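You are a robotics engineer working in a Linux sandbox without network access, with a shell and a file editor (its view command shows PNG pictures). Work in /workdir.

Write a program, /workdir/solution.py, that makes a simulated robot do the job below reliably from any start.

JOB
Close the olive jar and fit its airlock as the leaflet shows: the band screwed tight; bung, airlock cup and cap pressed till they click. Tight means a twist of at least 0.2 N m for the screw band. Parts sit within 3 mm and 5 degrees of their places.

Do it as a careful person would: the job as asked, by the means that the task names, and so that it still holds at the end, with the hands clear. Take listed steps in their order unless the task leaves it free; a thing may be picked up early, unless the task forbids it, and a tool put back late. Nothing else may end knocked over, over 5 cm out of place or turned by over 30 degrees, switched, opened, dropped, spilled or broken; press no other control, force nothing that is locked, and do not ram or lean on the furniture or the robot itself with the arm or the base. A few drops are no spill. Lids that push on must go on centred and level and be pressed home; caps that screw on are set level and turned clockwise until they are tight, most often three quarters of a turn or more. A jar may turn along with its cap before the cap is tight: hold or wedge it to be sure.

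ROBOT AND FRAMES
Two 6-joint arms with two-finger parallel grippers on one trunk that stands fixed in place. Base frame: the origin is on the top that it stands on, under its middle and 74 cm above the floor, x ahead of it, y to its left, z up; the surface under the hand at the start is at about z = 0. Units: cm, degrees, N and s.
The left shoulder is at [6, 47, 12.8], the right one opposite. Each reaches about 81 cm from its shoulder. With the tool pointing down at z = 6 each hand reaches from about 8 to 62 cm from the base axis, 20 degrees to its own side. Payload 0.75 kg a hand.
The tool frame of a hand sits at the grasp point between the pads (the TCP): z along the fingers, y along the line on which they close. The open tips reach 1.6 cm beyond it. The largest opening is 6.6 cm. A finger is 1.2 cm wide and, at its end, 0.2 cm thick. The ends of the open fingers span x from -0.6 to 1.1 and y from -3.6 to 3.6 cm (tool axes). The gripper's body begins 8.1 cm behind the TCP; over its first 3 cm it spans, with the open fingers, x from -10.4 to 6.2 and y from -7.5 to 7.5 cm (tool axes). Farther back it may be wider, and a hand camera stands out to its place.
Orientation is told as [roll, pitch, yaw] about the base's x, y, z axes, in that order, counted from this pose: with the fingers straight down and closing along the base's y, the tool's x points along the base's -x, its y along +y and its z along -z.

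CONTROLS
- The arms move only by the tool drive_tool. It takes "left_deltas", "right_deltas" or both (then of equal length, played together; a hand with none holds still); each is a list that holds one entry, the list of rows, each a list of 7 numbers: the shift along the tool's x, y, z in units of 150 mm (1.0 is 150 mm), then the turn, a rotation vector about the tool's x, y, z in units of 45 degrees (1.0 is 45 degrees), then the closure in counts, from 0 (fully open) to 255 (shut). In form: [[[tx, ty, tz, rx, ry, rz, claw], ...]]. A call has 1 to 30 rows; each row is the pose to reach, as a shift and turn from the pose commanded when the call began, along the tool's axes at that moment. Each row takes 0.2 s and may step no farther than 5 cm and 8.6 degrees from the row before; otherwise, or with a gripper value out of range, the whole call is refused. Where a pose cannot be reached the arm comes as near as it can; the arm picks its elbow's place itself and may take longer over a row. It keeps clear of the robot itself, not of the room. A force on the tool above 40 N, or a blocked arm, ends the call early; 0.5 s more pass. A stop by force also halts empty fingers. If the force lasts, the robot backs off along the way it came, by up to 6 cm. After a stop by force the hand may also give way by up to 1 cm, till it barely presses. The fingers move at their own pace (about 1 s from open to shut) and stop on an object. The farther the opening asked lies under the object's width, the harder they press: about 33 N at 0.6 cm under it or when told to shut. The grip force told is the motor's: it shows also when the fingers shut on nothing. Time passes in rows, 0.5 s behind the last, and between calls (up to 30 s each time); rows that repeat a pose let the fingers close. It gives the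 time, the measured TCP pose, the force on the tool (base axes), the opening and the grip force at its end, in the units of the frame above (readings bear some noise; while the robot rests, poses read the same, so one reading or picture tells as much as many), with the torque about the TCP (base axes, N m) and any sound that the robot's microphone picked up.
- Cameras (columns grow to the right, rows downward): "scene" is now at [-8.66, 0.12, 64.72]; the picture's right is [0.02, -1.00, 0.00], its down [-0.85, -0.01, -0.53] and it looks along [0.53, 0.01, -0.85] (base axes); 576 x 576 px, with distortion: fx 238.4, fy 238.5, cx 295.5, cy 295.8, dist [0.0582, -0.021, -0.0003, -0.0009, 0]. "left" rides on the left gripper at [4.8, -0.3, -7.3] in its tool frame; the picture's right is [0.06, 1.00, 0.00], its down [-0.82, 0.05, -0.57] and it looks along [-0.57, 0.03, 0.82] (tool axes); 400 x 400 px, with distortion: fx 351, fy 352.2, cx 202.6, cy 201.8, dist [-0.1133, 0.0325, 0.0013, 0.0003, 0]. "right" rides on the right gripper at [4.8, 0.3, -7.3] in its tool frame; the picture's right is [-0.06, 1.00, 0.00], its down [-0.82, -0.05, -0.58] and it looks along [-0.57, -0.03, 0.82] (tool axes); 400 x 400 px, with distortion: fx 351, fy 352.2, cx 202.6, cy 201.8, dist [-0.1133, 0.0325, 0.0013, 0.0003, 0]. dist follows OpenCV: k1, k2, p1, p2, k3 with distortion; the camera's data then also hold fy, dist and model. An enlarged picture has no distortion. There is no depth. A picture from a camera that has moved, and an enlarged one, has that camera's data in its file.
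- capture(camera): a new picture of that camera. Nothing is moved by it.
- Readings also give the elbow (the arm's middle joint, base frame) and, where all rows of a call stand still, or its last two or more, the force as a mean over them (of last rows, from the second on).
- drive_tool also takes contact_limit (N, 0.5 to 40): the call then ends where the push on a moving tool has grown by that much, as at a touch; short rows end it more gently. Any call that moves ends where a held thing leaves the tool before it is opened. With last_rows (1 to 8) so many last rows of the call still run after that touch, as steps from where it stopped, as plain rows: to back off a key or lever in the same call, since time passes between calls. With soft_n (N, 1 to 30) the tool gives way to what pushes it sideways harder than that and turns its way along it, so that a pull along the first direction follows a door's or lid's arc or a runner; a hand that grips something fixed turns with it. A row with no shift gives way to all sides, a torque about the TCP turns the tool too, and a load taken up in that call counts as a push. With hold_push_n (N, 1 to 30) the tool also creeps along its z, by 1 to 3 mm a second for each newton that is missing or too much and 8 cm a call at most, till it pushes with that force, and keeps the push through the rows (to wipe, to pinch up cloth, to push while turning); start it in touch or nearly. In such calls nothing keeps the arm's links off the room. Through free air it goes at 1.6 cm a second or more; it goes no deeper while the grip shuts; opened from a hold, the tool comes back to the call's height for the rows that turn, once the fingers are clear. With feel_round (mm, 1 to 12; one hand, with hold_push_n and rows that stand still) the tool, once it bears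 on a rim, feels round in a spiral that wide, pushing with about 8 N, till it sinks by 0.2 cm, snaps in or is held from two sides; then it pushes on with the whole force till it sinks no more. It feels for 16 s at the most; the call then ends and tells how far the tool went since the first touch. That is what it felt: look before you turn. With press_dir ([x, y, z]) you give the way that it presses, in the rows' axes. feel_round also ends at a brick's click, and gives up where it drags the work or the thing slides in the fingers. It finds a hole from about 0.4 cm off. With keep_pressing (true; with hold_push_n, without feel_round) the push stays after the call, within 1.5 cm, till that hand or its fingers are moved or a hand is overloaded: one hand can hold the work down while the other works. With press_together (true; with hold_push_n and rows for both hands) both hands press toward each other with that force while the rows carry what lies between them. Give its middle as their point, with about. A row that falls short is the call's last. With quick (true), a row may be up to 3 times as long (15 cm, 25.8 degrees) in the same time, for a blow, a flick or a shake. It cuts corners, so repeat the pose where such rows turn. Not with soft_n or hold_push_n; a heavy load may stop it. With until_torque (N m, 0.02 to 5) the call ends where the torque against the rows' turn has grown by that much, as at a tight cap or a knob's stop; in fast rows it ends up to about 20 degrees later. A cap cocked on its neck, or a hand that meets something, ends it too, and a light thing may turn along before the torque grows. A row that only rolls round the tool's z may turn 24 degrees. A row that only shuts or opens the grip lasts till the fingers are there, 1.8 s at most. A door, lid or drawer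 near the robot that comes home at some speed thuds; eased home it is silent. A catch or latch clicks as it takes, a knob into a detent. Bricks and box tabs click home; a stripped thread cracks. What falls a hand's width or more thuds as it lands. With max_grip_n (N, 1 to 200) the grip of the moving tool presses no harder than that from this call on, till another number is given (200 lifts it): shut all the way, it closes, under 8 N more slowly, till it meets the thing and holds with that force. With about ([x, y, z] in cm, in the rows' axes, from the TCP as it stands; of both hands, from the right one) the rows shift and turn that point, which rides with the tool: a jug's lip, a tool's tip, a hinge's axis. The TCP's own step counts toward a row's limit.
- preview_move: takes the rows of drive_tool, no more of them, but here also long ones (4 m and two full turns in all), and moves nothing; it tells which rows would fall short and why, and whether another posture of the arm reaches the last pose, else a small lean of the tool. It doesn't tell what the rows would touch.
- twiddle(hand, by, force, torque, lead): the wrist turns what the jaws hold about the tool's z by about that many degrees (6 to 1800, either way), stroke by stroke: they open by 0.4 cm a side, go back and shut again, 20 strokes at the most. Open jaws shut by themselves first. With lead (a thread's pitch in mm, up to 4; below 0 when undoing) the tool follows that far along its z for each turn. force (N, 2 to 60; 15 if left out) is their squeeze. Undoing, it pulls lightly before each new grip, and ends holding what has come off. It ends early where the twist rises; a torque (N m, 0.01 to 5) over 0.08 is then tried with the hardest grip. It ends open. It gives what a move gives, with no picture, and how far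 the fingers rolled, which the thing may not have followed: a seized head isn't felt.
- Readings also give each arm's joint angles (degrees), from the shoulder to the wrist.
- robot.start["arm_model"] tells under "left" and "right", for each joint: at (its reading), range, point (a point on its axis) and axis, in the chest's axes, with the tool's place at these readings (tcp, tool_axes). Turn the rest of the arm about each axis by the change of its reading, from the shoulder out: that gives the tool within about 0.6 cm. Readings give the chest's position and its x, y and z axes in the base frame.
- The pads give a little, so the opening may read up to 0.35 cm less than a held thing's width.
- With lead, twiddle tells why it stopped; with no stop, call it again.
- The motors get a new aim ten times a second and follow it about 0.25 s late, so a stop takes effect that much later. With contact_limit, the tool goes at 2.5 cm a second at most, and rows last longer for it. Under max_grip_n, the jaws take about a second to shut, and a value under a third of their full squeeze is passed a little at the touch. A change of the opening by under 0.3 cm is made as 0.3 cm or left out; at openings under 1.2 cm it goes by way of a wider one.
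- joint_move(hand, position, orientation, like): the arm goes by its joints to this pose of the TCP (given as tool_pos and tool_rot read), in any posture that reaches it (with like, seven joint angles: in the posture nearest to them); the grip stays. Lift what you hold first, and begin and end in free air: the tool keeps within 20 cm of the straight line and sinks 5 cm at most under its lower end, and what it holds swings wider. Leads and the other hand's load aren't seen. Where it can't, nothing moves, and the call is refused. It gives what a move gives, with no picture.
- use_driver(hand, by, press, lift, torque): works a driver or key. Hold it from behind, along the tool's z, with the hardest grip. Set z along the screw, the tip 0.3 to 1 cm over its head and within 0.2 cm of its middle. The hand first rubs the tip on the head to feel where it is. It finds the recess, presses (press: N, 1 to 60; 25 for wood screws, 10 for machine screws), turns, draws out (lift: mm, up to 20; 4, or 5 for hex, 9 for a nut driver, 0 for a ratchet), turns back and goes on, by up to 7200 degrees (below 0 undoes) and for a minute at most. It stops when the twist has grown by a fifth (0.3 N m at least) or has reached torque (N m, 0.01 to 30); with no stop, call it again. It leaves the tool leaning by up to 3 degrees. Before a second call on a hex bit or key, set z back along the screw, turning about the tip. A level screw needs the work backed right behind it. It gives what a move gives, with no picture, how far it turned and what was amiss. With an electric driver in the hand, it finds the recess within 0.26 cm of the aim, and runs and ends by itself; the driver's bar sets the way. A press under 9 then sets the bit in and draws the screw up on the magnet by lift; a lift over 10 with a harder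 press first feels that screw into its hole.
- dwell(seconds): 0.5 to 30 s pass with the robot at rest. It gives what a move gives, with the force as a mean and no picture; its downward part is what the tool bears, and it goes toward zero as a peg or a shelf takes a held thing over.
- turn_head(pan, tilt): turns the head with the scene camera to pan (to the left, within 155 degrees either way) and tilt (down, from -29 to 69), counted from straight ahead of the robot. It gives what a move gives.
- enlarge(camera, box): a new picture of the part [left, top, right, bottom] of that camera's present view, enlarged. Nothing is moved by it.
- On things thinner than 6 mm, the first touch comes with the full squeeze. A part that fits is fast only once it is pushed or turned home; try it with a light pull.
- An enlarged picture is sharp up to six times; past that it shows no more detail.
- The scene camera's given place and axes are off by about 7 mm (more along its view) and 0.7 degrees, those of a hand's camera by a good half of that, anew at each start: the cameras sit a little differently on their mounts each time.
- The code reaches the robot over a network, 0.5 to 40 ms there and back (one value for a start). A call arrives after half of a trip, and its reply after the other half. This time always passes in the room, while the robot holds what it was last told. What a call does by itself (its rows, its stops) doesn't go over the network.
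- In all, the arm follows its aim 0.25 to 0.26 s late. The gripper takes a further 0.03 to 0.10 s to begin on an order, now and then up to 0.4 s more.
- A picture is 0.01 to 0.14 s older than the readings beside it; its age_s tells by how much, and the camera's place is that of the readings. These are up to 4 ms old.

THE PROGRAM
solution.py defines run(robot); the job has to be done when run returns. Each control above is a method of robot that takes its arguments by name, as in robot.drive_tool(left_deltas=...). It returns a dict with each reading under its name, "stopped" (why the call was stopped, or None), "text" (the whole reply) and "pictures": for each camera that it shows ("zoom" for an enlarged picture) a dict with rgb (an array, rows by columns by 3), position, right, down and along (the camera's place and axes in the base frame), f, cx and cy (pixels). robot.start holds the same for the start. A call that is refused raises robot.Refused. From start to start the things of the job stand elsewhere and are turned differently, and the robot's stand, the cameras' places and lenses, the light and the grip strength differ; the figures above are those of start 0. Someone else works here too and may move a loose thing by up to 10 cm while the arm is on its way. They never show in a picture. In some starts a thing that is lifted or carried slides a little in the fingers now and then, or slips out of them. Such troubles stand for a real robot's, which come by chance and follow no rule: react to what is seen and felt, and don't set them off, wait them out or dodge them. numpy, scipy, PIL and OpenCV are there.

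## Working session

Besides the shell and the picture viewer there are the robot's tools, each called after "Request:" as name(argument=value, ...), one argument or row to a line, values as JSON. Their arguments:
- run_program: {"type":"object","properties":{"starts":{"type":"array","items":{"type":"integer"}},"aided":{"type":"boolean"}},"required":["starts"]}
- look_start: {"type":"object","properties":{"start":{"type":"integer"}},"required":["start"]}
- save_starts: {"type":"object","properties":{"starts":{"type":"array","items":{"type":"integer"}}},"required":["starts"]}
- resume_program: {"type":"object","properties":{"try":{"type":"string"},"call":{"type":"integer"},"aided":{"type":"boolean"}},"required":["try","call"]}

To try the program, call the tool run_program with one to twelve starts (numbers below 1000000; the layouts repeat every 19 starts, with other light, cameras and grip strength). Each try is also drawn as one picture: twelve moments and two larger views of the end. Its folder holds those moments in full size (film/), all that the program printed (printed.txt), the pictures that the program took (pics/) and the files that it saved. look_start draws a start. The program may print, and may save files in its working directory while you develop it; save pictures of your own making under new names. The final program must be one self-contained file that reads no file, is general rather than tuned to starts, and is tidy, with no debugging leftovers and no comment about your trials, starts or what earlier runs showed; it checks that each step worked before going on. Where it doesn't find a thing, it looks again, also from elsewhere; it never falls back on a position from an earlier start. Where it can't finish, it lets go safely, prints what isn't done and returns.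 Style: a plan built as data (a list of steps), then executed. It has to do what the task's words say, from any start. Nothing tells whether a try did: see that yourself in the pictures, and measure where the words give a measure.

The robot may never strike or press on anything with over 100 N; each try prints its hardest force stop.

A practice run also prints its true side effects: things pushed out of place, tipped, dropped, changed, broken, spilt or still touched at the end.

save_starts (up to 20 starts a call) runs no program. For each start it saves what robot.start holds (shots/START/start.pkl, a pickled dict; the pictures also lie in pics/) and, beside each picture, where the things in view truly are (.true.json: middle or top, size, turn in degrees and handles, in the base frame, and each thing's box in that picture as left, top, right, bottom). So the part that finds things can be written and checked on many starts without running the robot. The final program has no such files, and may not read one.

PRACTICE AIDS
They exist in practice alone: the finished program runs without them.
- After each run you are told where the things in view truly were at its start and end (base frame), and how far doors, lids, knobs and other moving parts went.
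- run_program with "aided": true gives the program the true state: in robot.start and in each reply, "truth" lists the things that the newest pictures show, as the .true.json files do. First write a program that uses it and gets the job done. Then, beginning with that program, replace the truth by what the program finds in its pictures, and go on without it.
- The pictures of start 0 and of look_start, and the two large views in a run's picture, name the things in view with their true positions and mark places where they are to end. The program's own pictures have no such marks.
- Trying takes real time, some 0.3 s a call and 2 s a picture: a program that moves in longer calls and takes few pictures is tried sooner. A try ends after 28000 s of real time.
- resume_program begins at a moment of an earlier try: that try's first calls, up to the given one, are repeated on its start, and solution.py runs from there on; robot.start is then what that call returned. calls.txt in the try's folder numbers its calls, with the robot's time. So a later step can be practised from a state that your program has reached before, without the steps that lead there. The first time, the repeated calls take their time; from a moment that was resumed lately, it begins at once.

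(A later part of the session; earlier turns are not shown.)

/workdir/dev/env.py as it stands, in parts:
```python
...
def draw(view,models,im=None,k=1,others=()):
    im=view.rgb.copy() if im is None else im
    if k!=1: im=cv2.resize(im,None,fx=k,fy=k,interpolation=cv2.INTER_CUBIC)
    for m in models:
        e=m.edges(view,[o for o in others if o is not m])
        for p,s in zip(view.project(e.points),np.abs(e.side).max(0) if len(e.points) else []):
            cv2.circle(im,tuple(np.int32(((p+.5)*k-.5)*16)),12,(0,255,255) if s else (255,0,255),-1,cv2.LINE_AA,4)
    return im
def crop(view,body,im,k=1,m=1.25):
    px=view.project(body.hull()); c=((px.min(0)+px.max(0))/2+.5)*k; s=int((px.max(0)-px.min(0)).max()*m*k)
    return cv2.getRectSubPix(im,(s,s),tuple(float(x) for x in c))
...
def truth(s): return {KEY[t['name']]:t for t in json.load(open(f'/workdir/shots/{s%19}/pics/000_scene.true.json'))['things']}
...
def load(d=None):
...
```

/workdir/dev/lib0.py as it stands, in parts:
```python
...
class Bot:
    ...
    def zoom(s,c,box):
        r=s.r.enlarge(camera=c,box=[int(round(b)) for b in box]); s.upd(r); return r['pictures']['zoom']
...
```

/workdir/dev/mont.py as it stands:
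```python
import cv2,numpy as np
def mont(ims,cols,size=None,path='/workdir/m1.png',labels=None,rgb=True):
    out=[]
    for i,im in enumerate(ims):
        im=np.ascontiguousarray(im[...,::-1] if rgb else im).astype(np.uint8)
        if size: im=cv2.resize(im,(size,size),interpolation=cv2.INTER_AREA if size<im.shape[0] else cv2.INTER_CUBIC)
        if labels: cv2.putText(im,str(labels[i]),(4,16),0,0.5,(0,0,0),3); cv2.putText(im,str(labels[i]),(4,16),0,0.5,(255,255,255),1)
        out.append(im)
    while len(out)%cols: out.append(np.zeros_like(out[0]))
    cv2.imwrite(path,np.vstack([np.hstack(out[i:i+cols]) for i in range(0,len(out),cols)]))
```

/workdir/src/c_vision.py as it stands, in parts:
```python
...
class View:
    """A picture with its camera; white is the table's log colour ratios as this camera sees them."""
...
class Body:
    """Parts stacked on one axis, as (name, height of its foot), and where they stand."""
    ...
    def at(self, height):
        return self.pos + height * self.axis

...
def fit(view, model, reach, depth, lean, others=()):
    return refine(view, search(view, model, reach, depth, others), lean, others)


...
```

```bash
cd /workdir; cat src/d_arm.py; cat dev/mk.sh dev/dbg.py dev/env.py dev/e4.py
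```

```text
# ---------------------------------------------------------------- the arms

TOOL_DOWN = np.diag([-1.0, 1.0, -1.0])
UPPER_ARM, FOREARM, HAND_LENGTH = np.array([6.0, 0.0, 30.0]), 30.0, 20.0
JOINT_LOW = np.array([-170.0, -95.0, 30.0, -165.0, -100.0, -168.0])
JOINT_HIGH = np.array([170.0, 66.0, 158.0, 165.0, 121.0, 168.0])
JOINT_SLACK = np.array([1.1, 2.8, 1.7, 1.5, 1.5, 1.5])
FULL_OPENING = 6.6


def tool_axes(azimuth, tilt):
    """Fingers down, leaning by tilt towards the azimuth; they close across it, the camera trails."""
    return turn((0, 0, azimuth)) @ turn((0, -tilt, 0)) @ TOOL_DOWN


class Arm:
    """Kinematics of one arm."""

    def __init__(self, side, shoulder):
        self.side, self.shoulder = side, np.array(shoulder, float)
        self.sense = -1.0 if side == "left" else 1.0

    def chain(self, q):
        """Elbow, wrist, TCP, tool axes and the six joint axes."""
        waist = turn((0, 0, self.sense * q[0]))
        elbow = self.shoulder + waist @ turn((0, q[1], 0)) @ UPPER_ARM
        forearm = waist @ turn((0, q[1] + q[2], 0)) @ turn((0, 0, self.sense * q[3]))
        wrist = elbow + FOREARM * forearm[:, 2]
        axes = forearm @ turn((0, q[4], 0)) @ turn((0, 0, self.sense * q[5]))
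        hinges = [self.sense * UP, waist[:, 1], waist[:, 1], self.sense * forearm[:, 2], forearm[:, 1],
                  self.sense * axes[:, 2]]
        return elbow, wrist, wrist + HAND_LENGTH * axes[:, 2], axes, np.array(hinges)

    def forward(self, q):
        return self.chain(q)[2:4]

    def jacobian(self, q):
        """Shift (cm) and turn (degrees) of the TCP for a degree of each joint."""
        elbow, wrist, tcp, _, hinges = self.chain(q)
        pivots = np.array([self.shoulder, self.shoulder, elbow, wrist, wrist, wrist])
        return np.column_stack([np.radians(np.cross(hinges, tcp - pivots)), hinges]).T

    def inverse(self, pos, axes):
        """Joint angles with the elbow up and the wrist bent down, or None if they are out of range."""
        reach = pos - HAND_LENGTH * axes[:, 2] - self.shoulder
        upper, distance = np.linalg.norm(UPPER_ARM), np.linalg.norm(reach)
        if not 5.0 < distance < upper + FOREARM:
            return None
        crook = angle(UP, UPPER_ARM)
        bend = np.degrees(np.arccos((distance ** 2 - upper ** 2 - FOREARM ** 2) / (2 * upper * FOREARM)))
        lift = np.degrees(np.arccos((distance ** 2 + upper ** 2 - FOREARM ** 2) / (2 * upper * distance)))
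        q = [self.sense * bearing(reach), angle(UP, reach) - lift - crook, bend + crook]
        rest = (turn((0, 0, bearing(reach))) @ turn((0, q[1] + q[2], 0))).T @ axes
        q += [self.sense * bearing(rest[:, 2]), angle(UP, rest[:, 2]), self.sense * bearing(rest[2] * (-1, 1, 0))]
        q = np.array(q)
        return q if np.all((q >= JOINT_LOW) & (q <= JOINT_HIGH)) else None


class Hand(Arm):
    """One arm with its gripper and camera, driven through the robot's calls."""

    def __init__(self, link, side):
        model = link.robot.start["arm_model"][side]
        super().__init__(side, np.add(model["point"][1], link.state["chest position"]))
        self.link, self.claw = link, 0.0
        self.white = np.array([0.18, -0.38])
        self.mount = np.array([-0.5, 0.0, 0.0])
        self.lean = np.eye(3)
        self.offset = np.zeros(3)

    def reading(self, name):
        return self.link.state[f"{self.side}_{name}"]

    @property
    def pos(self):
        return np.array(self.reading("tool_pos"), float)

    @property
    def axes(self):
        return Rotation.from_euler("xyz", self.reading("tool_rot"), degrees=True).as_matrix() @ TOOL_DOWN

    @property
    def joints(self):
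        return np.delete(np.array(self.reading("joint angles"), float), 2)

    @property
    def opening(self):
        return float(self.reading("grip_width"))

    def fingers(self):
        return Fingers(self.pos, self.axes, self.opening)

    def play(self, poses, **options):
        """Run through poses, given against the present reading; gives the last reply."""
        for first in range(0, len(poses), 30):
            pos, axes = (self.pos, self.axes) if first == 0 else poses[first - 1]
            rows = [[*(axes.T @ (p - pos) / 15.0), *(turn_vector(axes.T @ a) / 45.0), self.claw]
                    for p, a in poses[first:first + 30]]
            reply = self.link.call("drive_tool", **{self.side + "_deltas": [np.array(rows).tolist()]}, **options)
            if reply["stopped"]:
                break
        return reply

    def line(self, pos, axes, step=3.0, start=None):
        """Poses along the straight way to a pose."""
        from_pos, from_axes = start or (self.pos, self.axes)
        rotation = turn_vector(axes @ from_axes.T)
        count = int(max(np.linalg.norm(pos - from_pos) / step, np.linalg.norm(rotation) / min(7.0, 5 * step))) + 1
        return [(from_pos + (pos - from_pos) * k / count, turn(rotation * k / count) @ from_axes)
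                for k in range(1, count + 1)]

    def shift(self, shift, step=1.5, **options):
        return self.play(self.line(self.pos + shift, self.axes, step), **options)

    def stroke(self, pos, axes):
        """Come down on a pose with every joint sliding the same way each time, so that friction repeats."""
        q = self.inverse(pos, axes)
        jacobian = self.jacobian(self.joints if q is None else q)
        way = np.where(np.linalg.lstsq(jacobian, np.r_[-UP, 0, 0, 0], rcond=1e-3)[0] < -0.5, -1.0, 1.0)
        way[1] = 1.0
        way[3] = -1.0 if jacobian[:3, 0] @ jacobian[:3, 3] > 0 else 1.0
        back = -jacobian @ (way * JOINT_SLACK)
        high = (pos + flat(back[:3]) + max(back[2], 2.0) * UP, turn(back[3:]) @ axes)
        return self.play(self.line(*high) + [high] + self.line(pos, axes, 0.8, high))

    def grip(self, opening, force=200.0):
        self.claw = float(np.clip(255.0 * (1 - opening / FULL_OPENING), 0, 255))
        return self.play([(self.pos, self.axes)] * 3, max_grip_n=force)

    def view(self, points=None):
        """A picture from the hand, enlarged round the given points."""
        view = self.camera(self.link.picture(self.side) if points is None else self.close_up(points))
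        view.fingers = self.fingers().shadows(view)
        return view

    def camera(self, picture):
        return View(picture, self.white, self.axes @ self.mount)

    def whole_view(self):
        """The camera as it stands now, without a new picture."""
        view = View(self.link.robot.start["pictures"][self.side])
        pos, axes = self.link.start_poses[self.side]
        view.eye = self.pos + self.axes @ (axes.T @ (view.eye - pos) + self.mount)
        view.axes = self.axes @ axes.T @ view.axes
        return view

    def close_up(self, points):
        view = self.whole_view()
        return self.link.picture(self.side, frame_round(view.project(points), view.size, 100))


def frame_round(pixels, size, least):
    """A square box inside the picture that holds the pixels."""
    low, high = np.clip(pixels.min(0), 0, size), np.clip(pixels.max(0), 0, size)
    side = int(np.clip((high - low).max(), least, size.min()))
    corner = np.clip((low + high - side) / 2, 0, size - side).astype(int)
    return [int(v) for v in (*corner, *(corner + side))]


class Link:
    """The robot, with its latest readings."""

    def __init__(self, robot):
        self.robot, self.state = robot, dict(robot.start)
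        self.hands = {side: Hand(self, side) for side in ("left", "right")}
        self.start_poses = {side: (hand.pos, hand.axes) for side, hand in self.hands.items()}

    def call(self, name, **arguments):
        reply = getattr(self.robot, name)(**arguments)
        self.state.update(reply)
        return reply

    def picture(self, camera, box=None):
        if box is None:
            return self.call("capture", camera=camera)["pictures"][camera]
        return self.call("enlarge", camera=camera, box=box)["pictures"]["zoom"]

#!/bin/bash
cd /workdir; cat src/[a-y]_*.py dev/dbg.py "${@/#/dev/}" > solution.py; python3 -m py_compile solution.py

import pickle, sys, time
np.set_printoptions(precision=2, suppress=True, linewidth=160)
LOG=open('log.txt','w'); SAVED=[]
def pr(*a): print(*a,file=LOG,flush=True)
KEY={'olive jar':'jar','stoneware weight':'weight','rubber seal':'seal','lid with a hole':'lid','airlock float':'float','screw band':'band','rubber bung':'bung','airlock cup':'cup','airlock cap':'cap','airlock holder':'holder','leaflet':'leaflet'}
def keep(tag,view,**kw):
    SAVED.append(dict(tag=tag,view=dict(vars(view)),**{k:(dict(vars(v)) if hasattr(v,'pos') else v) for k,v in kw.items()}))
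def dump(): pickle.dump(SAVED,open('saved.pkl','wb'))
def show(h,tag=''):
    s=h.link.state
    pr(tag,'t',s['t'],'p',h.pos,'F',h.reading('contact_force'),'M',h.reading('moment'),'w',h.opening,h.reading('grasp_force'),'STOP '+str(s['stopped']) if s['stopped'] else '')
def go(h,p,R):
    h.play(h.line(np.array(p,float),R)); h.stroke(np.array(p,float),R)
def calib(h):
    v=h.view(); h.white=table_white(v); F=h.fingers(); G=fit(v,F,1.5,2.5,0.5)
    h.mount=h.mount-(G.pos-F.pos)@h.axes; pr('mount',h.side,h.mount,G.support,h.white)
def servo(h,B,point,tilt,az,clear,reach=2.5):
    """look at B (in read frame), go so that the tcp is clear above point(B)"""
    v=h.view(np.vstack([B.hull()+d for d in np.vstack([np.eye(3),-np.eye(3)])*reach*.8]))
    G=fit(v,B,reach,reach*.8,3); keep('pick '+B.parts[0][0],v,body=G)
    L=turn(swing(G.axis,UP)); d=L@(G.at(point)-h.pos); R=L.T@tool_axes(az,tilt)
    pr(' servo',B.parts[0][0],'d',d,'lean',swing(G.axis,UP),'sup',round(G.support,2))
    p=h.pos+d
    if clear is not None: h.stroke(p+clear*UP,R)
    return replace(G,pos=h.pos+L.T@(p-h.pos)-point*G.axis),p
import glob,pickle,json,sys,time
for f in sorted(glob.glob('/workdir/src/[a-y]_*.py')): exec(compile(open(f).read(),f,'exec'),globals())
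from mont import mont
np.set_printoptions(precision=2, suppress=True, linewidth=160)
def rpy2R(r): return Rotation.from_euler('xyz',r,degrees=True).as_matrix()@np.diag([-1.,1,-1])
def draw(view,models,im=None,k=1,others=()):
    im=view.rgb.copy() if im is None else im
    if k!=1: im=cv2.resize(im,None,fx=k,fy=k,interpolation=cv2.INTER_CUBIC)
    for m in models:
        e=m.edges(view,[o for o in others if o is not m])
        for p,s in zip(view.project(e.points),np.abs(e.side).max(0) if len(e.points) else []):
            cv2.circle(im,tuple(np.int32(((p+.5)*k-.5)*16)),12,(0,255,255) if s else (255,0,255),-1,cv2.LINE_AA,4)
    return im
def crop(view,body,im,k=1,m=1.25):
    px=view.project(body.hull()); c=((px.min(0)+px.max(0))/2+.5)*k; s=int((px.max(0)-px.min(0)).max()*m*k)
    return cv2.getRectSubPix(im,(s,s),tuple(float(x) for x in c))
KEY={'olive jar':'jar','stoneware weight':'weight','rubber seal':'seal','lid with a hole':'lid','airlock float':'float','screw band':'band','rubber bung':'bung','airlock cup':'cup','airlock cap':'cap','airlock holder':'holder','leaflet':'leaflet'}
def truth(s): return {KEY[t['name']]:t for t in json.load(open(f'/workdir/shots/{s%19}/pics/000_scene.true.json'))['things']}
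def last(n=-1): return sorted(glob.glob('/workdir/runs/*'))[n]
def load(d=None):
    out=pickle.load(open((d or last())+'/saved.pkl','rb'))
    for s in out:
        v=View.__new__(View); v.__dict__.update(s['view']); s['view']=v
        for k,b in s.items():
            if isinstance(b,dict) and 'parts' in b: s[k]=Body(**b)
            elif isinstance(b,dict) and 'opening' in b: s[k]=Fingers(**b)
    return out
def run(robot):
    L=Link(robot); T={KEY[t['name']]:t for t in robot.start['truth']}
    GR={'weight':(2.6,12),'seal':(1.75,4),'lid':(2.6,12),'band':(2.1,12),'bung':(2.6,8),'float':(3.2,8),'cap':(1.8,8)}
    def home(h): go(h,h.shoulder*[1,1,0]+[22,0,0]+[0,h.sense*16,26],tool_axes(h.sense*36,0))
    try:
        for h in L.hands.values(): home(h); calib(h)
        h=L.hands['right']
        for w in (5,3.3,2,1,0,6.6):
            h.grip(w); show(h,f'open {w}'); keep(f'open {w}',h.view(),fingers=h.fingers())
        for side,names in (('right',['cap','float','bung']),('left',['lid','band','weight','seal'])):
            h=L.hands[side]; o=L.hands['left' if side=='right' else 'right']
            for n in names:
                c=np.array(T[n]['centre'])*[1,1,0]; az=bearing(c-h.shoulder); z,f=GR[n]
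                if n=='seal': az=-35
                B=Body(((n,0),),c)
                go(h,c+[0,0,24],tool_axes(az,0)); go(h,c+[0,0,z+6],tool_axes(az,0))
                B,p=servo(h,B,z,0,az,3); B,p=servo(h,B,z,0,az,2.5,1); B,p=servo(h,B,z,0,az,None,1)
                h.shift(p-h.pos,0.6); show(h,'down'); B,_=servo(h,replace(B,pos=h.pos-z*B.axis),z,0,az,None,1)
                h.grip(0,f); show(h,'shut '+n); home_p,home_R=h.pos,h.axes
                h.shift(UP*10); h.play(h.line(c+[0,0,25],h.axes))
                v=h.view(); G=fit(v,replace(B,pos=h.pos-z*B.axis),1,1,5); keep('held '+n,v,body=G,fingers=h.fingers()); pr('held',(G.pos-h.pos)@h.axes,G.axis@h.axes,G.support)
                rel=((G.pos-h.pos)@h.axes,G.axis@h.axes)
                S=np.array([14.,-h.sense*3,27]); azh=bearing(S-h.shoulder); azo=bearing(S-o.shoulder)
                for tilt in (0,30):
                    go(h,S,tool_axes(azh,tilt))
                    if tilt==0:
                        m=S-UP*(z-SHAPES[n].height/2); go(o,m-heading(azo)*12,tool_axes(azo,55)); go(o,m-heading(azo)*6,tool_axes(azo,55))
                    Bo=Body(((n,0),),h.pos+h.axes@rel[0],h.axes@rel[1])
                    v=o.view(); Go=search(v,Bo,3,3)
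                    v=o.view(np.vstack([Go.hull()+d for d in np.vstack([np.eye(3),-np.eye(3)])*.5])); keep(f'side {n} {tilt}',v,body=Go)
                go(o,m-heading(azo)*14,tool_axes(azo,55))
                go(h,home_p+UP*23,home_R); go(h,home_p+UP*3,home_R); h.shift(home_p-h.pos,.6); h.grip(6.6); h.shift(UP*22,3)
                home(o)
            home(h)
    finally: dump()
```

```bash
cd /workdir; ls runs/* | head -80; cat runs/007_start8/log.txt | head -120; cat dev/prof.py dev/t9.py dev/mont.py; cat shots/0/pics/000_scene.true.json | head -c 3500
```

```text
runs/002_start8:
calls.txt
film
film.png
pics
printed.txt
solution.py

runs/003_start8:
calls.txt
film
film.png
pics
printed.txt
solution.py

runs/004_start8:
calls.txt
film
film.png
pics
printed.txt
solution.py
views.pkl

runs/005_start8:
calls.txt
film
film.png
log.txt
pics
printed.txt
solution.py

runs/007_start8:
calls.txt
film
film.png
log.txt
pics
printed.txt
saved.pkl
solution.py
mount left [ 0.24  0.25 -0.61] 0.9739583134651184 [ 0.16 -0.4 ]
mount right [-0.65 -0.22 -0.16] 0.9789651036262512 [ 0.19 -0.4 ]
open 5 t 8.2 p [ 27.67 -31.23  26.48] F [0.2, -0.3, 2.8] M [-0.08, 0.15, 0.04] w 5.01 0.1 
open 3.3 t 9.6 p [ 27.66 -31.21  26.45] F [0.3, -0.9, 3.2] M [-0.09, 0.18, 0.01] w 3.3 0.1 
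open 2 t 10.9 p [ 27.65 -31.21  26.41] F [-0.6, -2.1, -0.1] M [0.13, -0.04, -0.01] w 1.99 0.0 
open 1 t 12.2 p [ 27.64 -31.2   26.39] F [1.1, 0.6, 2.8] M [-0.06, 0.21, 0.02] w 1.01 0.0 
open 0 t 13.6 p [ 27.61 -31.14  26.35] F [-1.1, 0.2, 1.0] M [-0.08, 0.04, 0.0] w 0.0 25.6 
open 6.6 t 15.5 p [ 27.66 -31.16  26.23] F [0.1, -0.2, 1.5] M [-0.11, 0.06, 0.02] w 6.55 0.1 
 servo cap d [ 0.66  0.35 -6.2 ] lean [ 1.44  3.33 -0.  ] sup 0.91
 servo cap d [-0.05  0.13 -2.87] lean [ 2.18  3.72 -0.  ] sup 0.91
 servo cap d [ 0.04  0.06 -2.51] lean [ 2.45  3.75 -0.  ] sup 0.92
down t 27.1 p [ 19.54 -20.66   2.66] F [0.3, -0.4, -1.3] M [0.25, -0.05, -0.04] w 6.55 0.1 STOP stopped in row 5 (right hand): the force on the tool passed its limit at 46 N (the readings are from after the stop); the commanded pose is now the measured one
 servo cap d [-0.07 -0.25 -1.03] lean [ 2.34  3.98 -0.  ] sup 0.96
shut cap t 30.2 p [ 19.53 -20.63   2.67] F [-0.5, -2.4, 0.0] M [0.19, 0.0, 0.0] w 4.09 7.4 
held [ 0.99 -0.37  2.25] [ 0.07  0.02 -1.  ] 0.09969581663608551
 servo float d [ 0.56 -0.23 -6.15] lean [ 3.37  3.58 -0.  ] sup 1.0
 servo float d [ 0.09  0.16 -2.92] lean [ 2.88  3.86 -0.  ] sup 0.99
 servo float d [-0.02  0.05 -2.51] lean [ 2.88  3.79 -0.  ] sup 0.99
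down t 80.7 p [ 26.74 -34.29   3.04] F [1.0, 0.9, 3.6] M [-0.09, 0.16, -0.01] w 6.55 0.0 
 servo float d [ 0.09  0.15 -0.01] lean [ 2.29  3.62 -0.  ] sup 0.98
shut float t 85.0 p [ 26.65 -34.31   2.85] F [2.1, 2.0, 5.5] M [-0.03, 0.25, -0.05] w 2.13 8.6 
held [-0.26  0.02  2.87] [ 0.03 -0.01 -1.  ] 1.0
 servo bung d [ 0.41 -0.15 -6.25] lean [ 3.54  3.45 -0.  ] sup 0.95
 servo bung d [ 0.09  0.17 -2.85] lean [ 3.7   2.93 -0.  ] sup 0.85
 servo bung d [-0.07  0.04 -2.48] lean [ 3.61  3.09 -0.  ] sup 0.85
down t 137.8 p [ 37.9  -32.79   2.41] F [1.8, -0.7, 3.1] M [-0.06, 0.21, -0.07] w 6.61 0.0 
 servo bung d [0.15 0.14 0.07] lean [ 3.79  2.05 -0.  ] sup 0.79
shut bung t 141.7 p [ 37.76 -32.79   2.18] F [-3.4, -0.4, 2.9] M [0.14, -0.12, -0.02] w 2.49 5.9 
held [-0.62 -0.03  2.52] [ 0.05 -0.   -1.  ] 1.0
 servo lid d [-0.33 -0.44 -6.35] lean [ 1.73  0.05 -0.  ] sup 0.91
 servo lid d [ 0.06  0.04 -2.91] lean [ 1.83  0.29 -0.  ] sup 0.88
 servo lid d [ 0.01 -0.04 -2.48] lean [ 1.86  0.33 -0.  ] sup 0.87
down t 197.1 p [14.21 29.48  2.43] F [0.5, -0.1, 5.1] M [0.2, 0.13, 0.07] w 6.61 0.0 
 servo lid d [ 0.02 -0.05  0.04] lean [ 2.    0.43 -0.  ] sup 0.85
shut lid t 199.6 p [14.16 29.49  2.22] F [0.4, -3.0, 3.1] M [0.24, 0.04, -0.03] w 4.93 9.9 
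held [-0.73  0.01  2.37] [ 0.02  0.   -1.  ] 0.8592548966407776
 servo band d [ 0.23 -0.36 -5.99] lean [ 0.93 -0.43  0.  ] sup 0.81
 servo band d [-0.06  0.09 -2.93] lean [ 0.95 -0.2   0.  ] sup 0.85
 servo band d [-0.08  0.05 -2.6 ] lean [ 1.55  0.55 -0.  ] sup 0.86
down t 252.0 p [38.5  15.23  1.95] F [0.3, -1.2, 3.5] M [0.13, 0.19, 0.02] w 6.61 0.1 
 servo band d [ 0.1  -0.06 -0.08] lean [ 1.76  1.08 -0.  ] sup 0.86
shut band t 254.4 p [38.41 15.23  1.75] F [1.2, -1.4, 6.1] M [0.2, 0.19, 0.02] w 5.77 9.5 
held [-0.11  0.02  1.72] [ 0.    0.01 -1.  ] 0.7404492497444153
 servo weight d [-0.29 -0.41 -6.16] lean [ 1.57 -0.53  0.  ] sup 0.96
 servo weight d [ 0.1  -0.06 -2.99] lean [ 1.86 -0.25  0.  ] sup 0.96
 servo weight d [-0.08  0.05 -2.49] lean [ 1.69 -0.1   0.  ] sup 0.96
down t 308.2 p [12.74  2.18  2.4 ] F [0.3, -1.7, 2.5] M [0.19, 0.04, 0.0] w 6.55 0.0 
 servo weight d [ 0.03 -0.1   0.04] lean [ 2.04 -0.21  0.  ] sup 0.95
shut weight t 311.3 p [12.7   2.24  2.23] F [0.5, 3.1, 5.2] M [0.0, 0.01, 0.03] w 4.09 10.0 
held [-0.19  0.    2.39] [ 0.02  0.   -1.  ] 0.9015151262283325
 servo seal d [-0.05 -0.35 -6.33] lean [ 0.6  -0.94  0.  ] sup 0.98
 servo seal d [-0.02  0.05 -3.03] lean [ 0.9 -0.7  0. ] sup 0.99
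 servo seal d [-0.04 -0.07 -2.27] lean [ 0.89 -0.61  0.  ] sup 0.99
down t 361.9 p [38.97 -0.31  2.01] F [-0.2, -0.5, 3.2] M [0.21, 0.15, 0.0] w 6.58 0.1 
 servo seal d [-0.05  0.07 -0.24] lean [ 0.92 -0.63  0.  ] sup 0.98
shut seal t 364.8 p [38.76 -0.32  1.62] F [-3.0, 4.1, 1.8] M [-0.15, -0.03, -0.01] w 3.33 2.6 
held [-0.33 -0.73  2.13] [ 0.16  0.12 -0.98] 0.19325363636016846
from env import *
import env
def setshape(name,prof): SHAPES[name]=Shape(tuple(map(tuple,prof)),SHAPES[name].tint)
def calibrate(name,make,params,views,iters=5,sig=0.06,verbose=True):
    keys=list(params); x0=np.array([params[k] for k in keys],float); x=x0.copy()
    P=lambda x: np.array(make(**dict(zip(keys,x))),float)
    bodies=[b for v,b in views]
    for it in range(iters):
        setshape(name,P(x)); V=P(x); dV=np.array([(P(x+1e-4*e)-V)/1e-4 for e in np.eye(len(x))])
        H=np.eye(len(x))/sig**2; g=-(x-x0)/sig**2
        for i,(v,_) in enumerate(views):
            b=bodies[i]=refine(v,bodies[i],5); e=b.edges(v)
            fine=np.clip(v.scale(b.middle)/45,.7,1.6); w=fine*(2 if it<2 else 1.2)
            off,tr=nearest_edges(v,v.logs(.8*fine),e,w); px,nr=e.in_picture(v)
            pull=np.column_stack([((v.project(e.points+.01*k)-px)*nr).sum(1)/.01 for k in np.eye(3)])
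            Jp=np.column_stack([pull,np.radians(np.cross(e.points-b.middle,pull))])
            foot=dict(b.parts)[name]
            d=e.points-b.at(foot); z=d@b.axis; rad=d-z[:,None]*b.axis; r=np.linalg.norm(rad,axis=1); rad=unit(rad)
            A=V; B=np.roll(V,-1,0); q=np.c_[r,z][:,None]
            s=np.clip(((q-A)*(B-A)).sum(2)/((B-A)**2).sum(1),0,1); dist=np.linalg.norm(A+s[...,None]*(B-A)-q,axis=2); k=dist.argmin(1); s=s[np.arange(len(k)),k]
            dq=dV[:,k]*(1-s)[:,None]+dV[:,(k+1)%len(V)]*s[:,None]
            Jx=(dq[...,0]*(pull*rad).sum(1)+dq[...,1]*(pull@b.axis)).T*(dist.min(1)<1e-3)[:,None]
            W=tr/(1+(off/(.6*w))**2)/(2*fine)**2
            Hpp=Jp.T*W@Jp+np.diag([1,1,1,.04,.04,.04]); Hxp=Jx.T*W@Jp
            H+=Jx.T*W@Jx-Hxp@np.linalg.solve(Hpp,Hxp.T); g+=Jx.T*W@off-Hxp@np.linalg.solve(Hpp,Jp.T*W@off)
        x=x+np.linalg.solve(H,g)
    setshape(name,P(x)); sd=np.sqrt(np.diag(np.linalg.inv(H)))
    if verbose: print(name,' '.join(f'{k}={a:.3f}({s:.3f})' for k,a,s in zip(keys,x,sd)),'sup',[round(b.support,2) for b in bodies])
    return bodies
MODELS={
'weight':(lambda c,cz,h,rs,z1,z2,rk,ck:((0,0),(2.1-c,0),(2.1,cz),(2.1,h),(rs,h),(rs,z1),(rk,z2),(rk,2.65-ck),(rk-ck,2.65),(0,2.65)),dict(c=.18,cz=.18,h=.95,rs=.72,z1=1.7,z2=1.9,rk=.9,ck=.15)),
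'seal':(lambda ri,ro,c,h:((ri,0),(ro-c,0),(ro,c),(ro,h),(2.6,h),(2.6,.8),(ri,.8)),dict(ri=1.9,ro=2.15,c=.1,h=.6)),
'lid':(lambda ri,rs,c,z1,z2,rc,ci:((ri,0),(rs-c,0),(rs,c),(rs,z1),(2.6,z1),(2.6,z2),(rc,z2),(rc,2.2),(ri+ci,2.2),(ri,2.2-ci)),dict(ri=.98,rs=1.82,c=.12,z1=.52,z2=.7,rc=1.3,ci=.08)),
'band':(lambda ri,ro,c,rt,t:((ri,0),(ro,0),(ro,1.8-c),(ro-c,1.8),(rt,1.8),(rt,1.8-t),(ri,1.8-t)),dict(ri=2.72,ro=2.98,c=.1,rt=2.2,t=.2)),
'bung':(lambda ri,rp,c,cz,h,ct,ci:((ri,0),(rp-c,0),(rp,cz),(rp,h),(1.4,h),(1.4,2.6-ct),(1.4-ct,2.6),(ri+ci,2.6),(ri,2.6-ci)),dict(ri=.48,rp=.96,c=.13,cz=.2,h=1.2,ct=.08,ci=.12)),
'float':(lambda ri,c:((ri,0),(1.1,0),(1.1,3.4-c),(1.1-c,3.4),(0,3.4),(0,3.2),(ri,3.2)),dict(ri=.95,c=.15)),
'cap':(lambda ro,c:((1.85,0),(ro,0),(ro,1.2-c),(ro-c,1.2),(0,1.2),(0,1.0),(1.85,1.0)),dict(ro=2.08,c=.1)),
}
from prof import *
S=load(); ims=[];lab=[]
old=pickle.load(open('../runs/004_start8/views.pkl','rb')); T=truth(8)
for n,(make,par) in MODELS.items():
    setshape(n,make(**par)); views=[]
    for s in S:
        if n not in s['tag'] or (n in('cap','seal') and 'pick' not in s['tag']) or s['tag'] in('side lid 0',): continue
        v=s['view']; b=s['body']
        if 'side' in s['tag']:
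            v.fingers=[]; c=[]
            for k in range(7):
                rot=turn(v.axes@np.r_[np.random.default_rng(k).normal(0,5,3)]) if k else np.eye(3)
                c.append(refine(v,fit(v,b.moved(0,rot),1.2,2,8),8))
            b=max(c,key=lambda b:b.support)
        views.append((v,b))
    for tag,h,p,st in old:
        if n in tag and 'tilt' in tag:
            v=View(p); views.append((v,fit(v,Body(((n,0),),np.array(T[n]['centre'])*[1,1,0]),2.5,2.,3)))
    B=calibrate(n,make,par,views)
    for (v,_),b in list(zip(views,B))[-3:]:
        ims.append(crop(v,b,draw(v,[b],k=2),2,1.1)); lab.append(n)
mont(ims,6,320,labels=lab)
import cv2,numpy as np
def mont(ims,cols,size=None,path='/workdir/m1.png',labels=None,rgb=True):
    out=[]
    for i,im in enumerate(ims):
        im=np.ascontiguousarray(im[...,::-1] if rgb else im).astype(np.uint8)
        if size: im=cv2.resize(im,(size,size),interpolation=cv2.INTER_AREA if size<im.shape[0] else cv2.INTER_CUBIC)
        if labels: cv2.putText(im,str(labels[i]),(4,16),0,0.5,(0,0,0),3); cv2.putText(im,str(labels[i]),(4,16),0,0.5,(255,255,255),1)
        out.append(im)
    while len(out)%cols: out.append(np.zeros_like(out[0]))
    cv2.imwrite(path,np.vstack([np.hstack(out[i:i+cols]) for i in range(0,len(out),cols)]))
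{"time_s": 0.0, "things": [{"name": "olive jar", "centre": [35.8, -1.9, 8.3], "size": [11.5, 11.5, 16.5], "yaw": -153.0, "tilt": 0, "foot_top_z": [0.0, 16.5], "box": [284, 248, 325, 303]}, {"name": "stoneware weight", "centre": [14.0, -5.2, 1.3], "size": [4.2, 4.2, 2.6], "yaw": -83.0, "tilt": 0, "foot_top_z": [0.0, 2.7], "box": [308, 346, 324, 361]}, {"name": "rubber seal", "centre": [15.7, 34.1, 0.4], "size": [5.2, 5.2, 0.8], "yaw": 129.0, "tilt": 0, "foot_top_z": [0.0, 0.8], "box": [163, 338, 184, 357]}, {"name": "lid with a hole", "centre": [29.0, 13.6, 1.1], "size": [5.2, 5.2, 2.2], "yaw": -144.0, "tilt": 0, "foot_top_z": [0.0, 2.2], "box": [245, 298, 262, 314]}, {"name": "airlock float", "centre": [21.8, 1.8, 1.7], "size": [2.2, 2.2, 3.4], "yaw": -37.0, "tilt": 0, "foot_top_z": [0.0, 3.4], "box": [288, 320, 295, 332]}, {"name": "screw band", "centre": [36.6, 23.0, 0.9], "size": [6.0, 6.0, 1.8], "yaw": -67.0, "tilt": 0, "foot_top_z": [0.0, 1.8], "box": [217, 276, 237, 294]}, {"name": "rubber bung", "centre": [25.8, -24.7, 1.3], "size": [2.8, 2.8, 2.6], "yaw": -91.0, "tilt": 0, "foot_top_z": [0.0, 2.6], "box": [376, 309, 387, 319]}, {"name": "airlock cup", "centre": [19.2, -13.6, 1.8], "size": [3.6, 3.6, 7.0], "yaw": -100.0, "tilt": 90, "foot_top_z": [0.0, 3.6], "box": [337, 323, 353, 349]}, {"name": "airlock cap", "centre": [26.1, -31.3, 0.6], "size": [4.2, 4.2, 1.2], "yaw": 84.0, "tilt": 0, "foot_top_z": [0.0, 1.2], "box": [394, 308, 410, 322]}, {"name": "airlock holder", "centre": [30.5, -16.0, 1.1], "size": [8.0, 5.6, 2.2], "yaw": -90.0, "tilt": 0, "foot_top_z": [0.0, 2.2], "box": [335, 291, 365, 311]}, {"name": "leaflet", "centre": [55.2, 33.4, 13.3], "size": [42.0, 19.3, 26.5], "yaw": -97.0, "tilt": 0, "foot_top_z": [0.0, 26.5], "box": [109, 156, 268, 271]}]}
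```

View /workdir/start0/pics/000_scene.png

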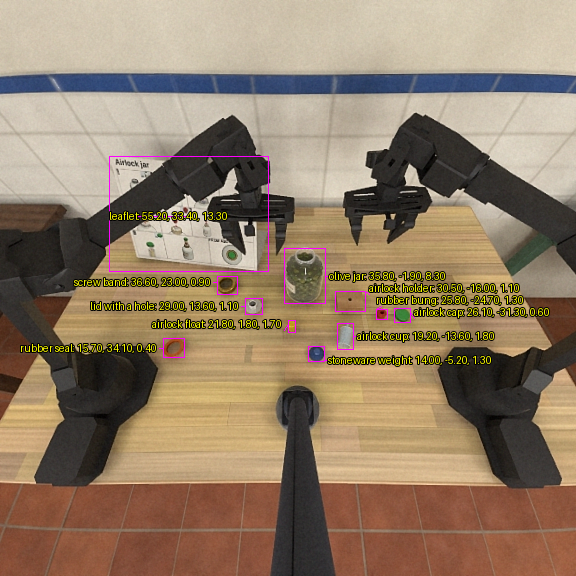

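```bash
cd /workdir; ls runs/002_start8/pics runs/004_start8/pics | head -100; cd dev; python3 -c "
from env import *
for s in range(19):
    T=truth(s); print(s,' '.join(f\"{k[:4]}({T[k]['centre'][0]:.0f},{T[k]['centre'][1]:.0f})\" for k in ['jar','weight','seal','lid','band','bung','cup','float','cap','holder','leaflet'] if k in T), T['cup']['yaw'] if 'cup' in T else None)
"
```

```text
runs/002_start8/pics:
000_left.json
000_left.png
000_right.json
000_right.png
000_scene.json
000_scene.png
001_zoom.json
001_zoom.png
002_zoom.json
002_zoom.png
003_zoom.json
003_zoom.png
004_zoom.json
004_zoom.png
005_zoom.json
005_zoom.png
006_zoom.json
006_zoom.png
007_zoom.json
007_zoom.png

runs/004_start8/pics:
000_left.json
000_left.png
000_right.json
000_right.png
000_scene.json
000_scene.png
003_right.json
003_right.png
007_right.json
007_right.png
010_right.json
010_right.png
016_right.json
016_right.png
019_right.json
019_right.png
022_right.json
022_right.png
028_right.json
028_right.png
031_right.json
031_right.png
035_right.json
035_right.png
040_right.json
040_right.png
044_right.json
044_right.png
047_right.json
047_right.png
056_left.json
056_left.png
059_left.json
059_left.png
062_left.json
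062_left.png
068_left.json
068_left.png
072_left.json
072_left.png
075_left.json
075_left.png
081_left.json
081_left.png
085_left.json
085_left.png
088_left.json
088_left.png
096_right.json
096_right.png
100_right.json
100_right.png
103_right.json
103_right.png
106_right.json
106_right.png
0 jar(36,-2) weig(14,-5) seal(16,34) lid(29,14) band(37,23) bung(26,-25) cup(19,-14) floa(22,2) cap(26,-31) hold(30,-16) leaf(55,33) -100.0
1 jar(28,5) weig(41,17) seal(15,15) lid(20,36) band(36,27) bung(17,-4) cup(42,-32) floa(31,-20) cap(41,2) hold(36,-11) leaf(57,27) -155.0
2 jar(29,-4) weig(10,7) seal(19,23) lid(44,3) band(33,17) bung(47,-14) cup(21,5) floa(29,-16) cap(18,-10) hold(36,-21) leaf(62,26) -85.0
3 jar(30,2) weig(27,18) seal(19,24) lid(11,9) band(22,36) bung(23,-28) cup(8,-15) floa(18,4) cap(23,-21) hold(20,-11) leaf(47,37) 94.0
4 jar(24,10) weig(24,28) seal(9,25) lid(38,9) band(28,37) bung(16,-10) cup(35,-19) floa(13,-20) cap(23,-32) hold(30,-6) leaf(56,28) -22.0
5 jar(17,7) weig(41,13) seal(20,27) lid(43,-4) band(39,33) bung(26,-6) cup(4,-15) floa(23,-12) cap(43,-22) hold(30,-16) leaf(61,16) 140.0
6 jar(24,3) weig(42,40) seal(11,27) lid(33,19) band(33,35) bung(12,10) cup(44,-12) floa(42,-32) cap(38,-1) hold(36,-11) leaf(64,22) -148.0
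7 jar(41,4) weig(12,17) seal(29,25) lid(34,16) band(43,32) bung(26,-27) cup(13,-20) floa(39,-27) cap(15,-3) hold(36,-11) leaf(63,25) 118.0
8 jar(28,-8) weig(13,3) seal(39,0) lid(14,30) band(38,16) bung(38,-33) cup(45,-8) floa(26,-34) cap(19,-22) hold(36,-21) 167.0
9 jar(30,10) weig(7,28) seal(38,44) lid(36,34) band(21,32) bung(38,21) cup(19,-6) floa(41,2) cap(30,-27) hold(30,-6) leaf(60,38) 166.0
10 jar(20,-4) weig(32,6) seal(38,-16) lid(7,-18) band(20,24) bung(14,-28) cup(2,-32) floa(33,-35) cap(24,-31) hold(26,-21) leaf(53,23) -53.0
11 jar(28,-6) weig(15,-19) seal(27,30) lid(39,16) band(40,-2) bung(53,-34) cup(49,-15) floa(7,-20) cap(22,-28) hold(36,-21) -63.0
12 jar(18,-7) weig(37,16) seal(19,28) lid(24,8) band(32,28) bung(30,18) cup(46,-13) floa(25,-32) cap(43,-3) hold(36,-11) leaf(62,22) -154.0
13 jar(42,5) weig(20,-7) seal(42,19) lid(26,1) band(31,40) bung(54,-21) cup(26,16) floa(36,-22) cap(16,-24) hold(36,-11) leaf(62,30) 99.0
14 jar(22,5) weig(43,28) seal(4,33) lid(9,10) band(44,12) bung(36,0) cup(49,-7) floa(28,-24) cap(14,-17) hold(30,-11) leaf(61,24) 79.0
15 jar(30,-3) weig(18,7) seal(31,10) lid(48,-16) band(15,19) bung(43,7) cup(29,-42) floa(20,-14) cap(12,-12) hold(36,-21) leaf(67,18) -51.0
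16 jar(25,5) weig(9,-7) seal(22,27) lid(39,4) band(33,35) bung(10,4) cup(19,-18) floa(26,-7) cap(29,-40) hold(30,-16) leaf(59,28) 115.0
17 jar(21,10) weig(1,10) seal(20,34) lid(44,16) band(34,12) bung(43,5) cup(15,-14) floa(28,-16) cap(34,3) hold(30,-6) leaf(41,52) -88.0
18 jar(24,9) weig(36,3) seal(25,24) lid(20,44) band(33,36) bung(15,-23) cup(36,19) floa(50,-15) cap(43,-16) hold(30,-6) 167.0
```

```bash
cd /workdir/dev; python3 -c "
from mont import *
import glob
fs=sorted(glob.glob('../runs/002_start8/pics/*zoom.png'))
mont([cv2.imread(f) for f in fs],4,400,rgb=False,labels=[f[-12:] for f in fs])
"; cat ../runs/002_start8/solution.py | head -40
```

```text
import numpy as np, cv2, json
def run(robot):
    print([m for m in dir(robot) if not m.startswith('_')])
    print(robot.start.keys())
    print(robot.start.get('truth'))
    x0,y0,x1,y1=190,150,328,258
    w=(x1-x0)/3; h=(y1-y0)/2
    ims=[]
    for j in range(2):
        row=[]
        for i in range(3):
            r=robot.enlarge(camera='scene',box=[int(x0+i*w)-3,int(y0+j*h)-2,int(x0+(i+1)*w)+3,int(y0+(j+1)*h)+2])
            p=r['pictures']['zoom']; print({k:v for k,v in p.items() if k!='rgb'},p['rgb'].shape)
    r=robot.enlarge(camera='scene',box=[x0,y0,x1,y1])
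    print(r.keys(), r['text'])
    for th in robot.start['truth']['things'] if isinstance(robot.start['truth'],dict) else robot.start['truth']:
        print(th)
```

View /workdir/m1.png

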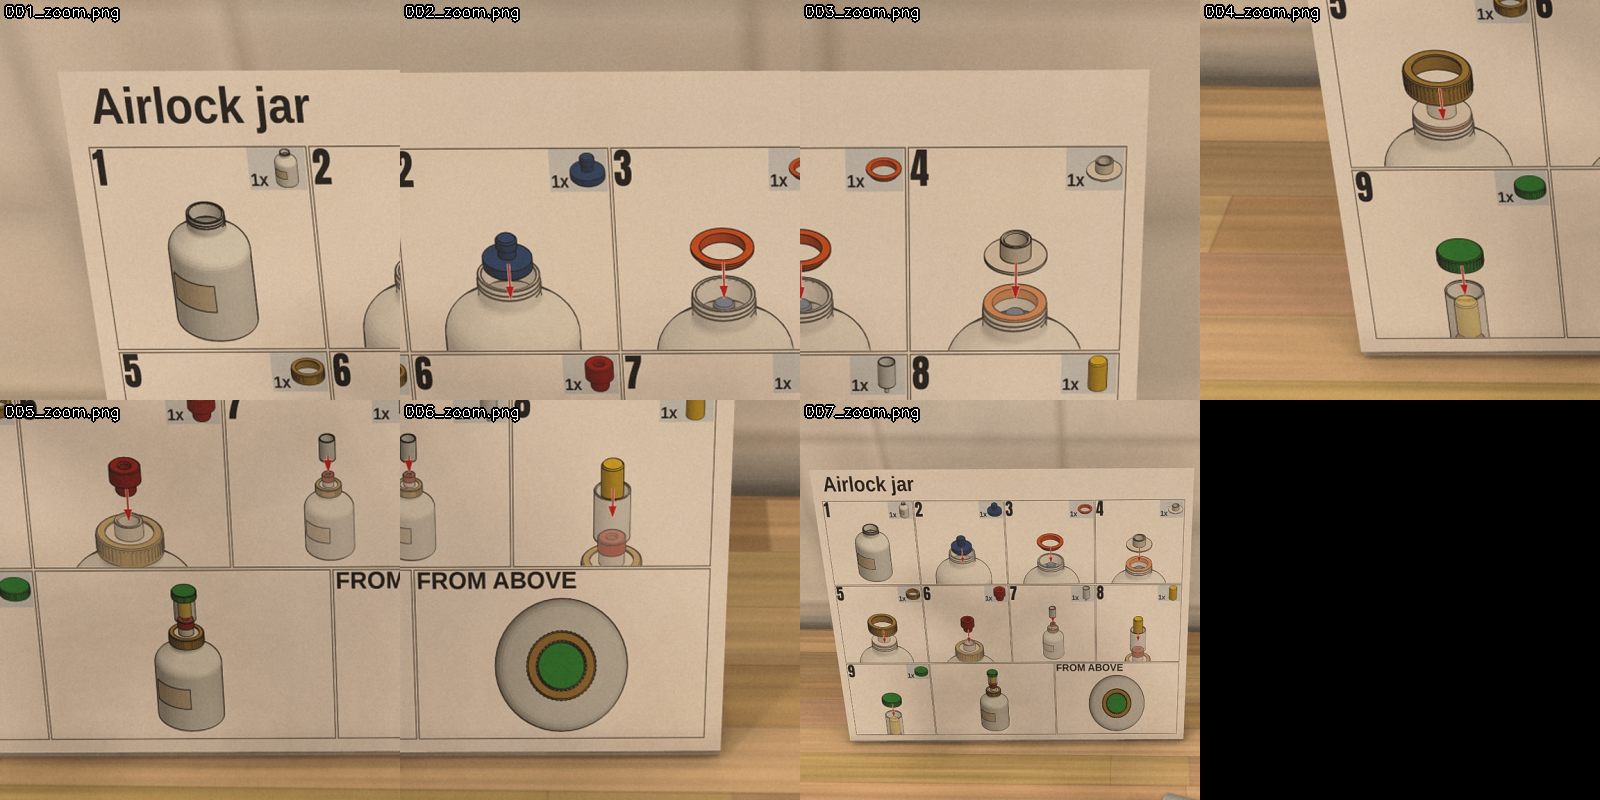

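```bash
cd /workdir; cat > src/b_parts.py <<'EOF'

# ---------------------------------------------------------------- the parts

@dataclass(frozen=True)
class Shape:
    """Closed (radius, height) profile, counter-clockwise, and log colour ratios against the table."""
    profile: tuple
    tint: tuple

    @property
    def radius(self):
        return max(r for r, _ in self.profile)

    @property
    def height(self):
        return max(z for _, z in self.profile)


SHAPES = {
    "jar": Shape(((2.25, 15.0), (2.55, 15.0), (2.55, 16.5), (2.25, 16.5)), (-0.13, 0.28)),
    "weight": Shape(((0, 0), (1.95, 0), (2.1, 0.15), (2.1, 0.9), (0.7, 0.9), (0.7, 1.7), (0.9, 1.86), (0.9, 2.5),
                     (0.75, 2.65), (0, 2.65)), (-0.42, 0.76)),
    "seal": Shape(((1.88, 0), (2.08, 0), (2.18, 0.1), (2.18, 0.6), (2.6, 0.6), (2.6, 0.8), (1.88, 0.8)), (0.55, -0.55)),
    "lid": Shape(((0.95, 0), (1.7, 0), (1.82, 0.12), (1.82, 0.6), (2.6, 0.6), (2.6, 0.78), (1.29, 0.78), (1.29, 2.2),
                  (1.05, 2.2), (0.95, 2.1)), (-0.13, 0.28)),
    "band": Shape(((2.72, 0), (3.0, 0), (3.0, 1.68), (2.88, 1.8), (2.2, 1.8), (2.2, 1.61), (2.72, 1.61)), (0.18, -0.8)),
    "bung": Shape(((0.48, 0), (0.8, 0), (0.92, 0.2), (0.92, 1.2), (1.4, 1.2), (1.4, 2.5), (1.3, 2.6), (0.615, 2.6),
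                   (0.48, 2.465)), (1.05, 0.0)),
    "cup": Shape(((0, 0), (0.42, 0), (0.42, 1.8), (1.8, 1.8), (1.8, 7.0), (1.62, 7.0), (1.62, 2.0), (0, 2.0)), (-0.21, 0.35)),
    "float": Shape(((0.945, 0), (1.1, 0), (1.1, 3.27), (0.97, 3.4), (0, 3.4), (0, 3.2), (0.945, 3.2)), (0.01, -0.98)),
    "cap": Shape(((1.85, 0), (2.09, 0), (2.09, 1.13), (2.02, 1.2), (0, 1.2), (0, 1.0), (1.85, 1.0)), (-0.98, -0.45)),
}

EOF
cd dev; cat > t10.py <<'EOF'
from env import *
old=pickle.load(open('../runs/004_start8/views.pkl','rb')); T=truth(8); ims=[];lab=[]
for tag,h,p,st in old:
    print(tag,end='; ')
    if 'jar' in tag or 'cup' in tag:
        ims.append(p['rgb']); lab.append(tag)
mont(ims,4,400,labels=lab)
EOF
python3 t10.py
```

```text
airlock cap high; airlock cap mid; airlock cap tilt; airlock float high; airlock float mid; airlock float tilt; rubber bung high; rubber bung mid; rubber bung tilt; airlock holder high; airlock holder mid; airlock holder tilt; lid with a hole high; lid with a hole mid; lid with a hole tilt; screw band high; screw band mid; screw band tilt; stoneware weight high; stoneware weight mid; stoneware weight tilt; jar high; jar mid; jar tilt; jar tilt50; 
```

View /workdir/m1.png

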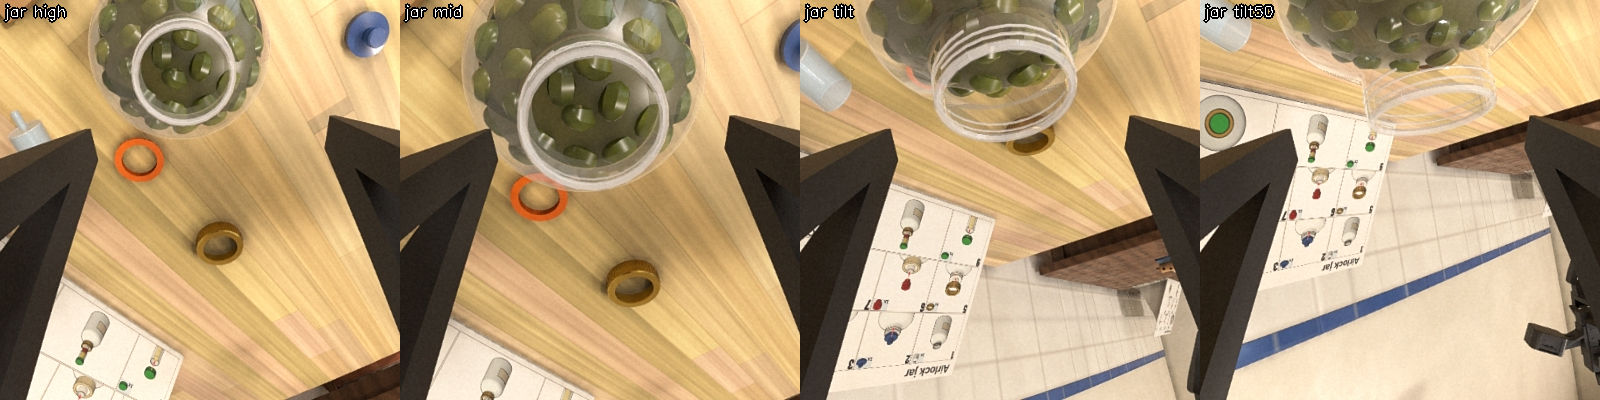

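```bash
cd /workdir/dev; cat > t10.py <<'EOF'
from prof import *
old=pickle.load(open('../runs/004_start8/views.pkl','rb')); T=truth(8); ims=[];lab=[]
views=[]
for tag,h,p,st in old:
    if 'jar' in tag and '50' not in tag:
        v=View(p); b=fit(v,Body((('jar',0),),np.array(T['jar']['centre'])*[1,1,0]),2.5,2,4); print(tag,b.at(16.5),b.axis,b.support)
        ims.append(crop(v,b,cv2.resize(v.rgb,None,fx=4,fy=4,interpolation=cv2.INTER_CUBIC),4,1.15)); ims.append(crop(v,b,draw(v,[b],k=4),4,1.15))
mont(ims[::2]+ims[1::2],3,600)
EOF
python3 t10.py
```

```text
jar high [28.18 -8.58 16.67] [-0.05 -0.11  0.99] 0.7069873213768005
jar mid [27.83 -8.35 16.56] [-0.01  0.01  1.  ] 0.599483847618103
jar tilt [27.57 -7.97 16.09] [-0.06  0.04  1.  ] 0.6711052060127258
```

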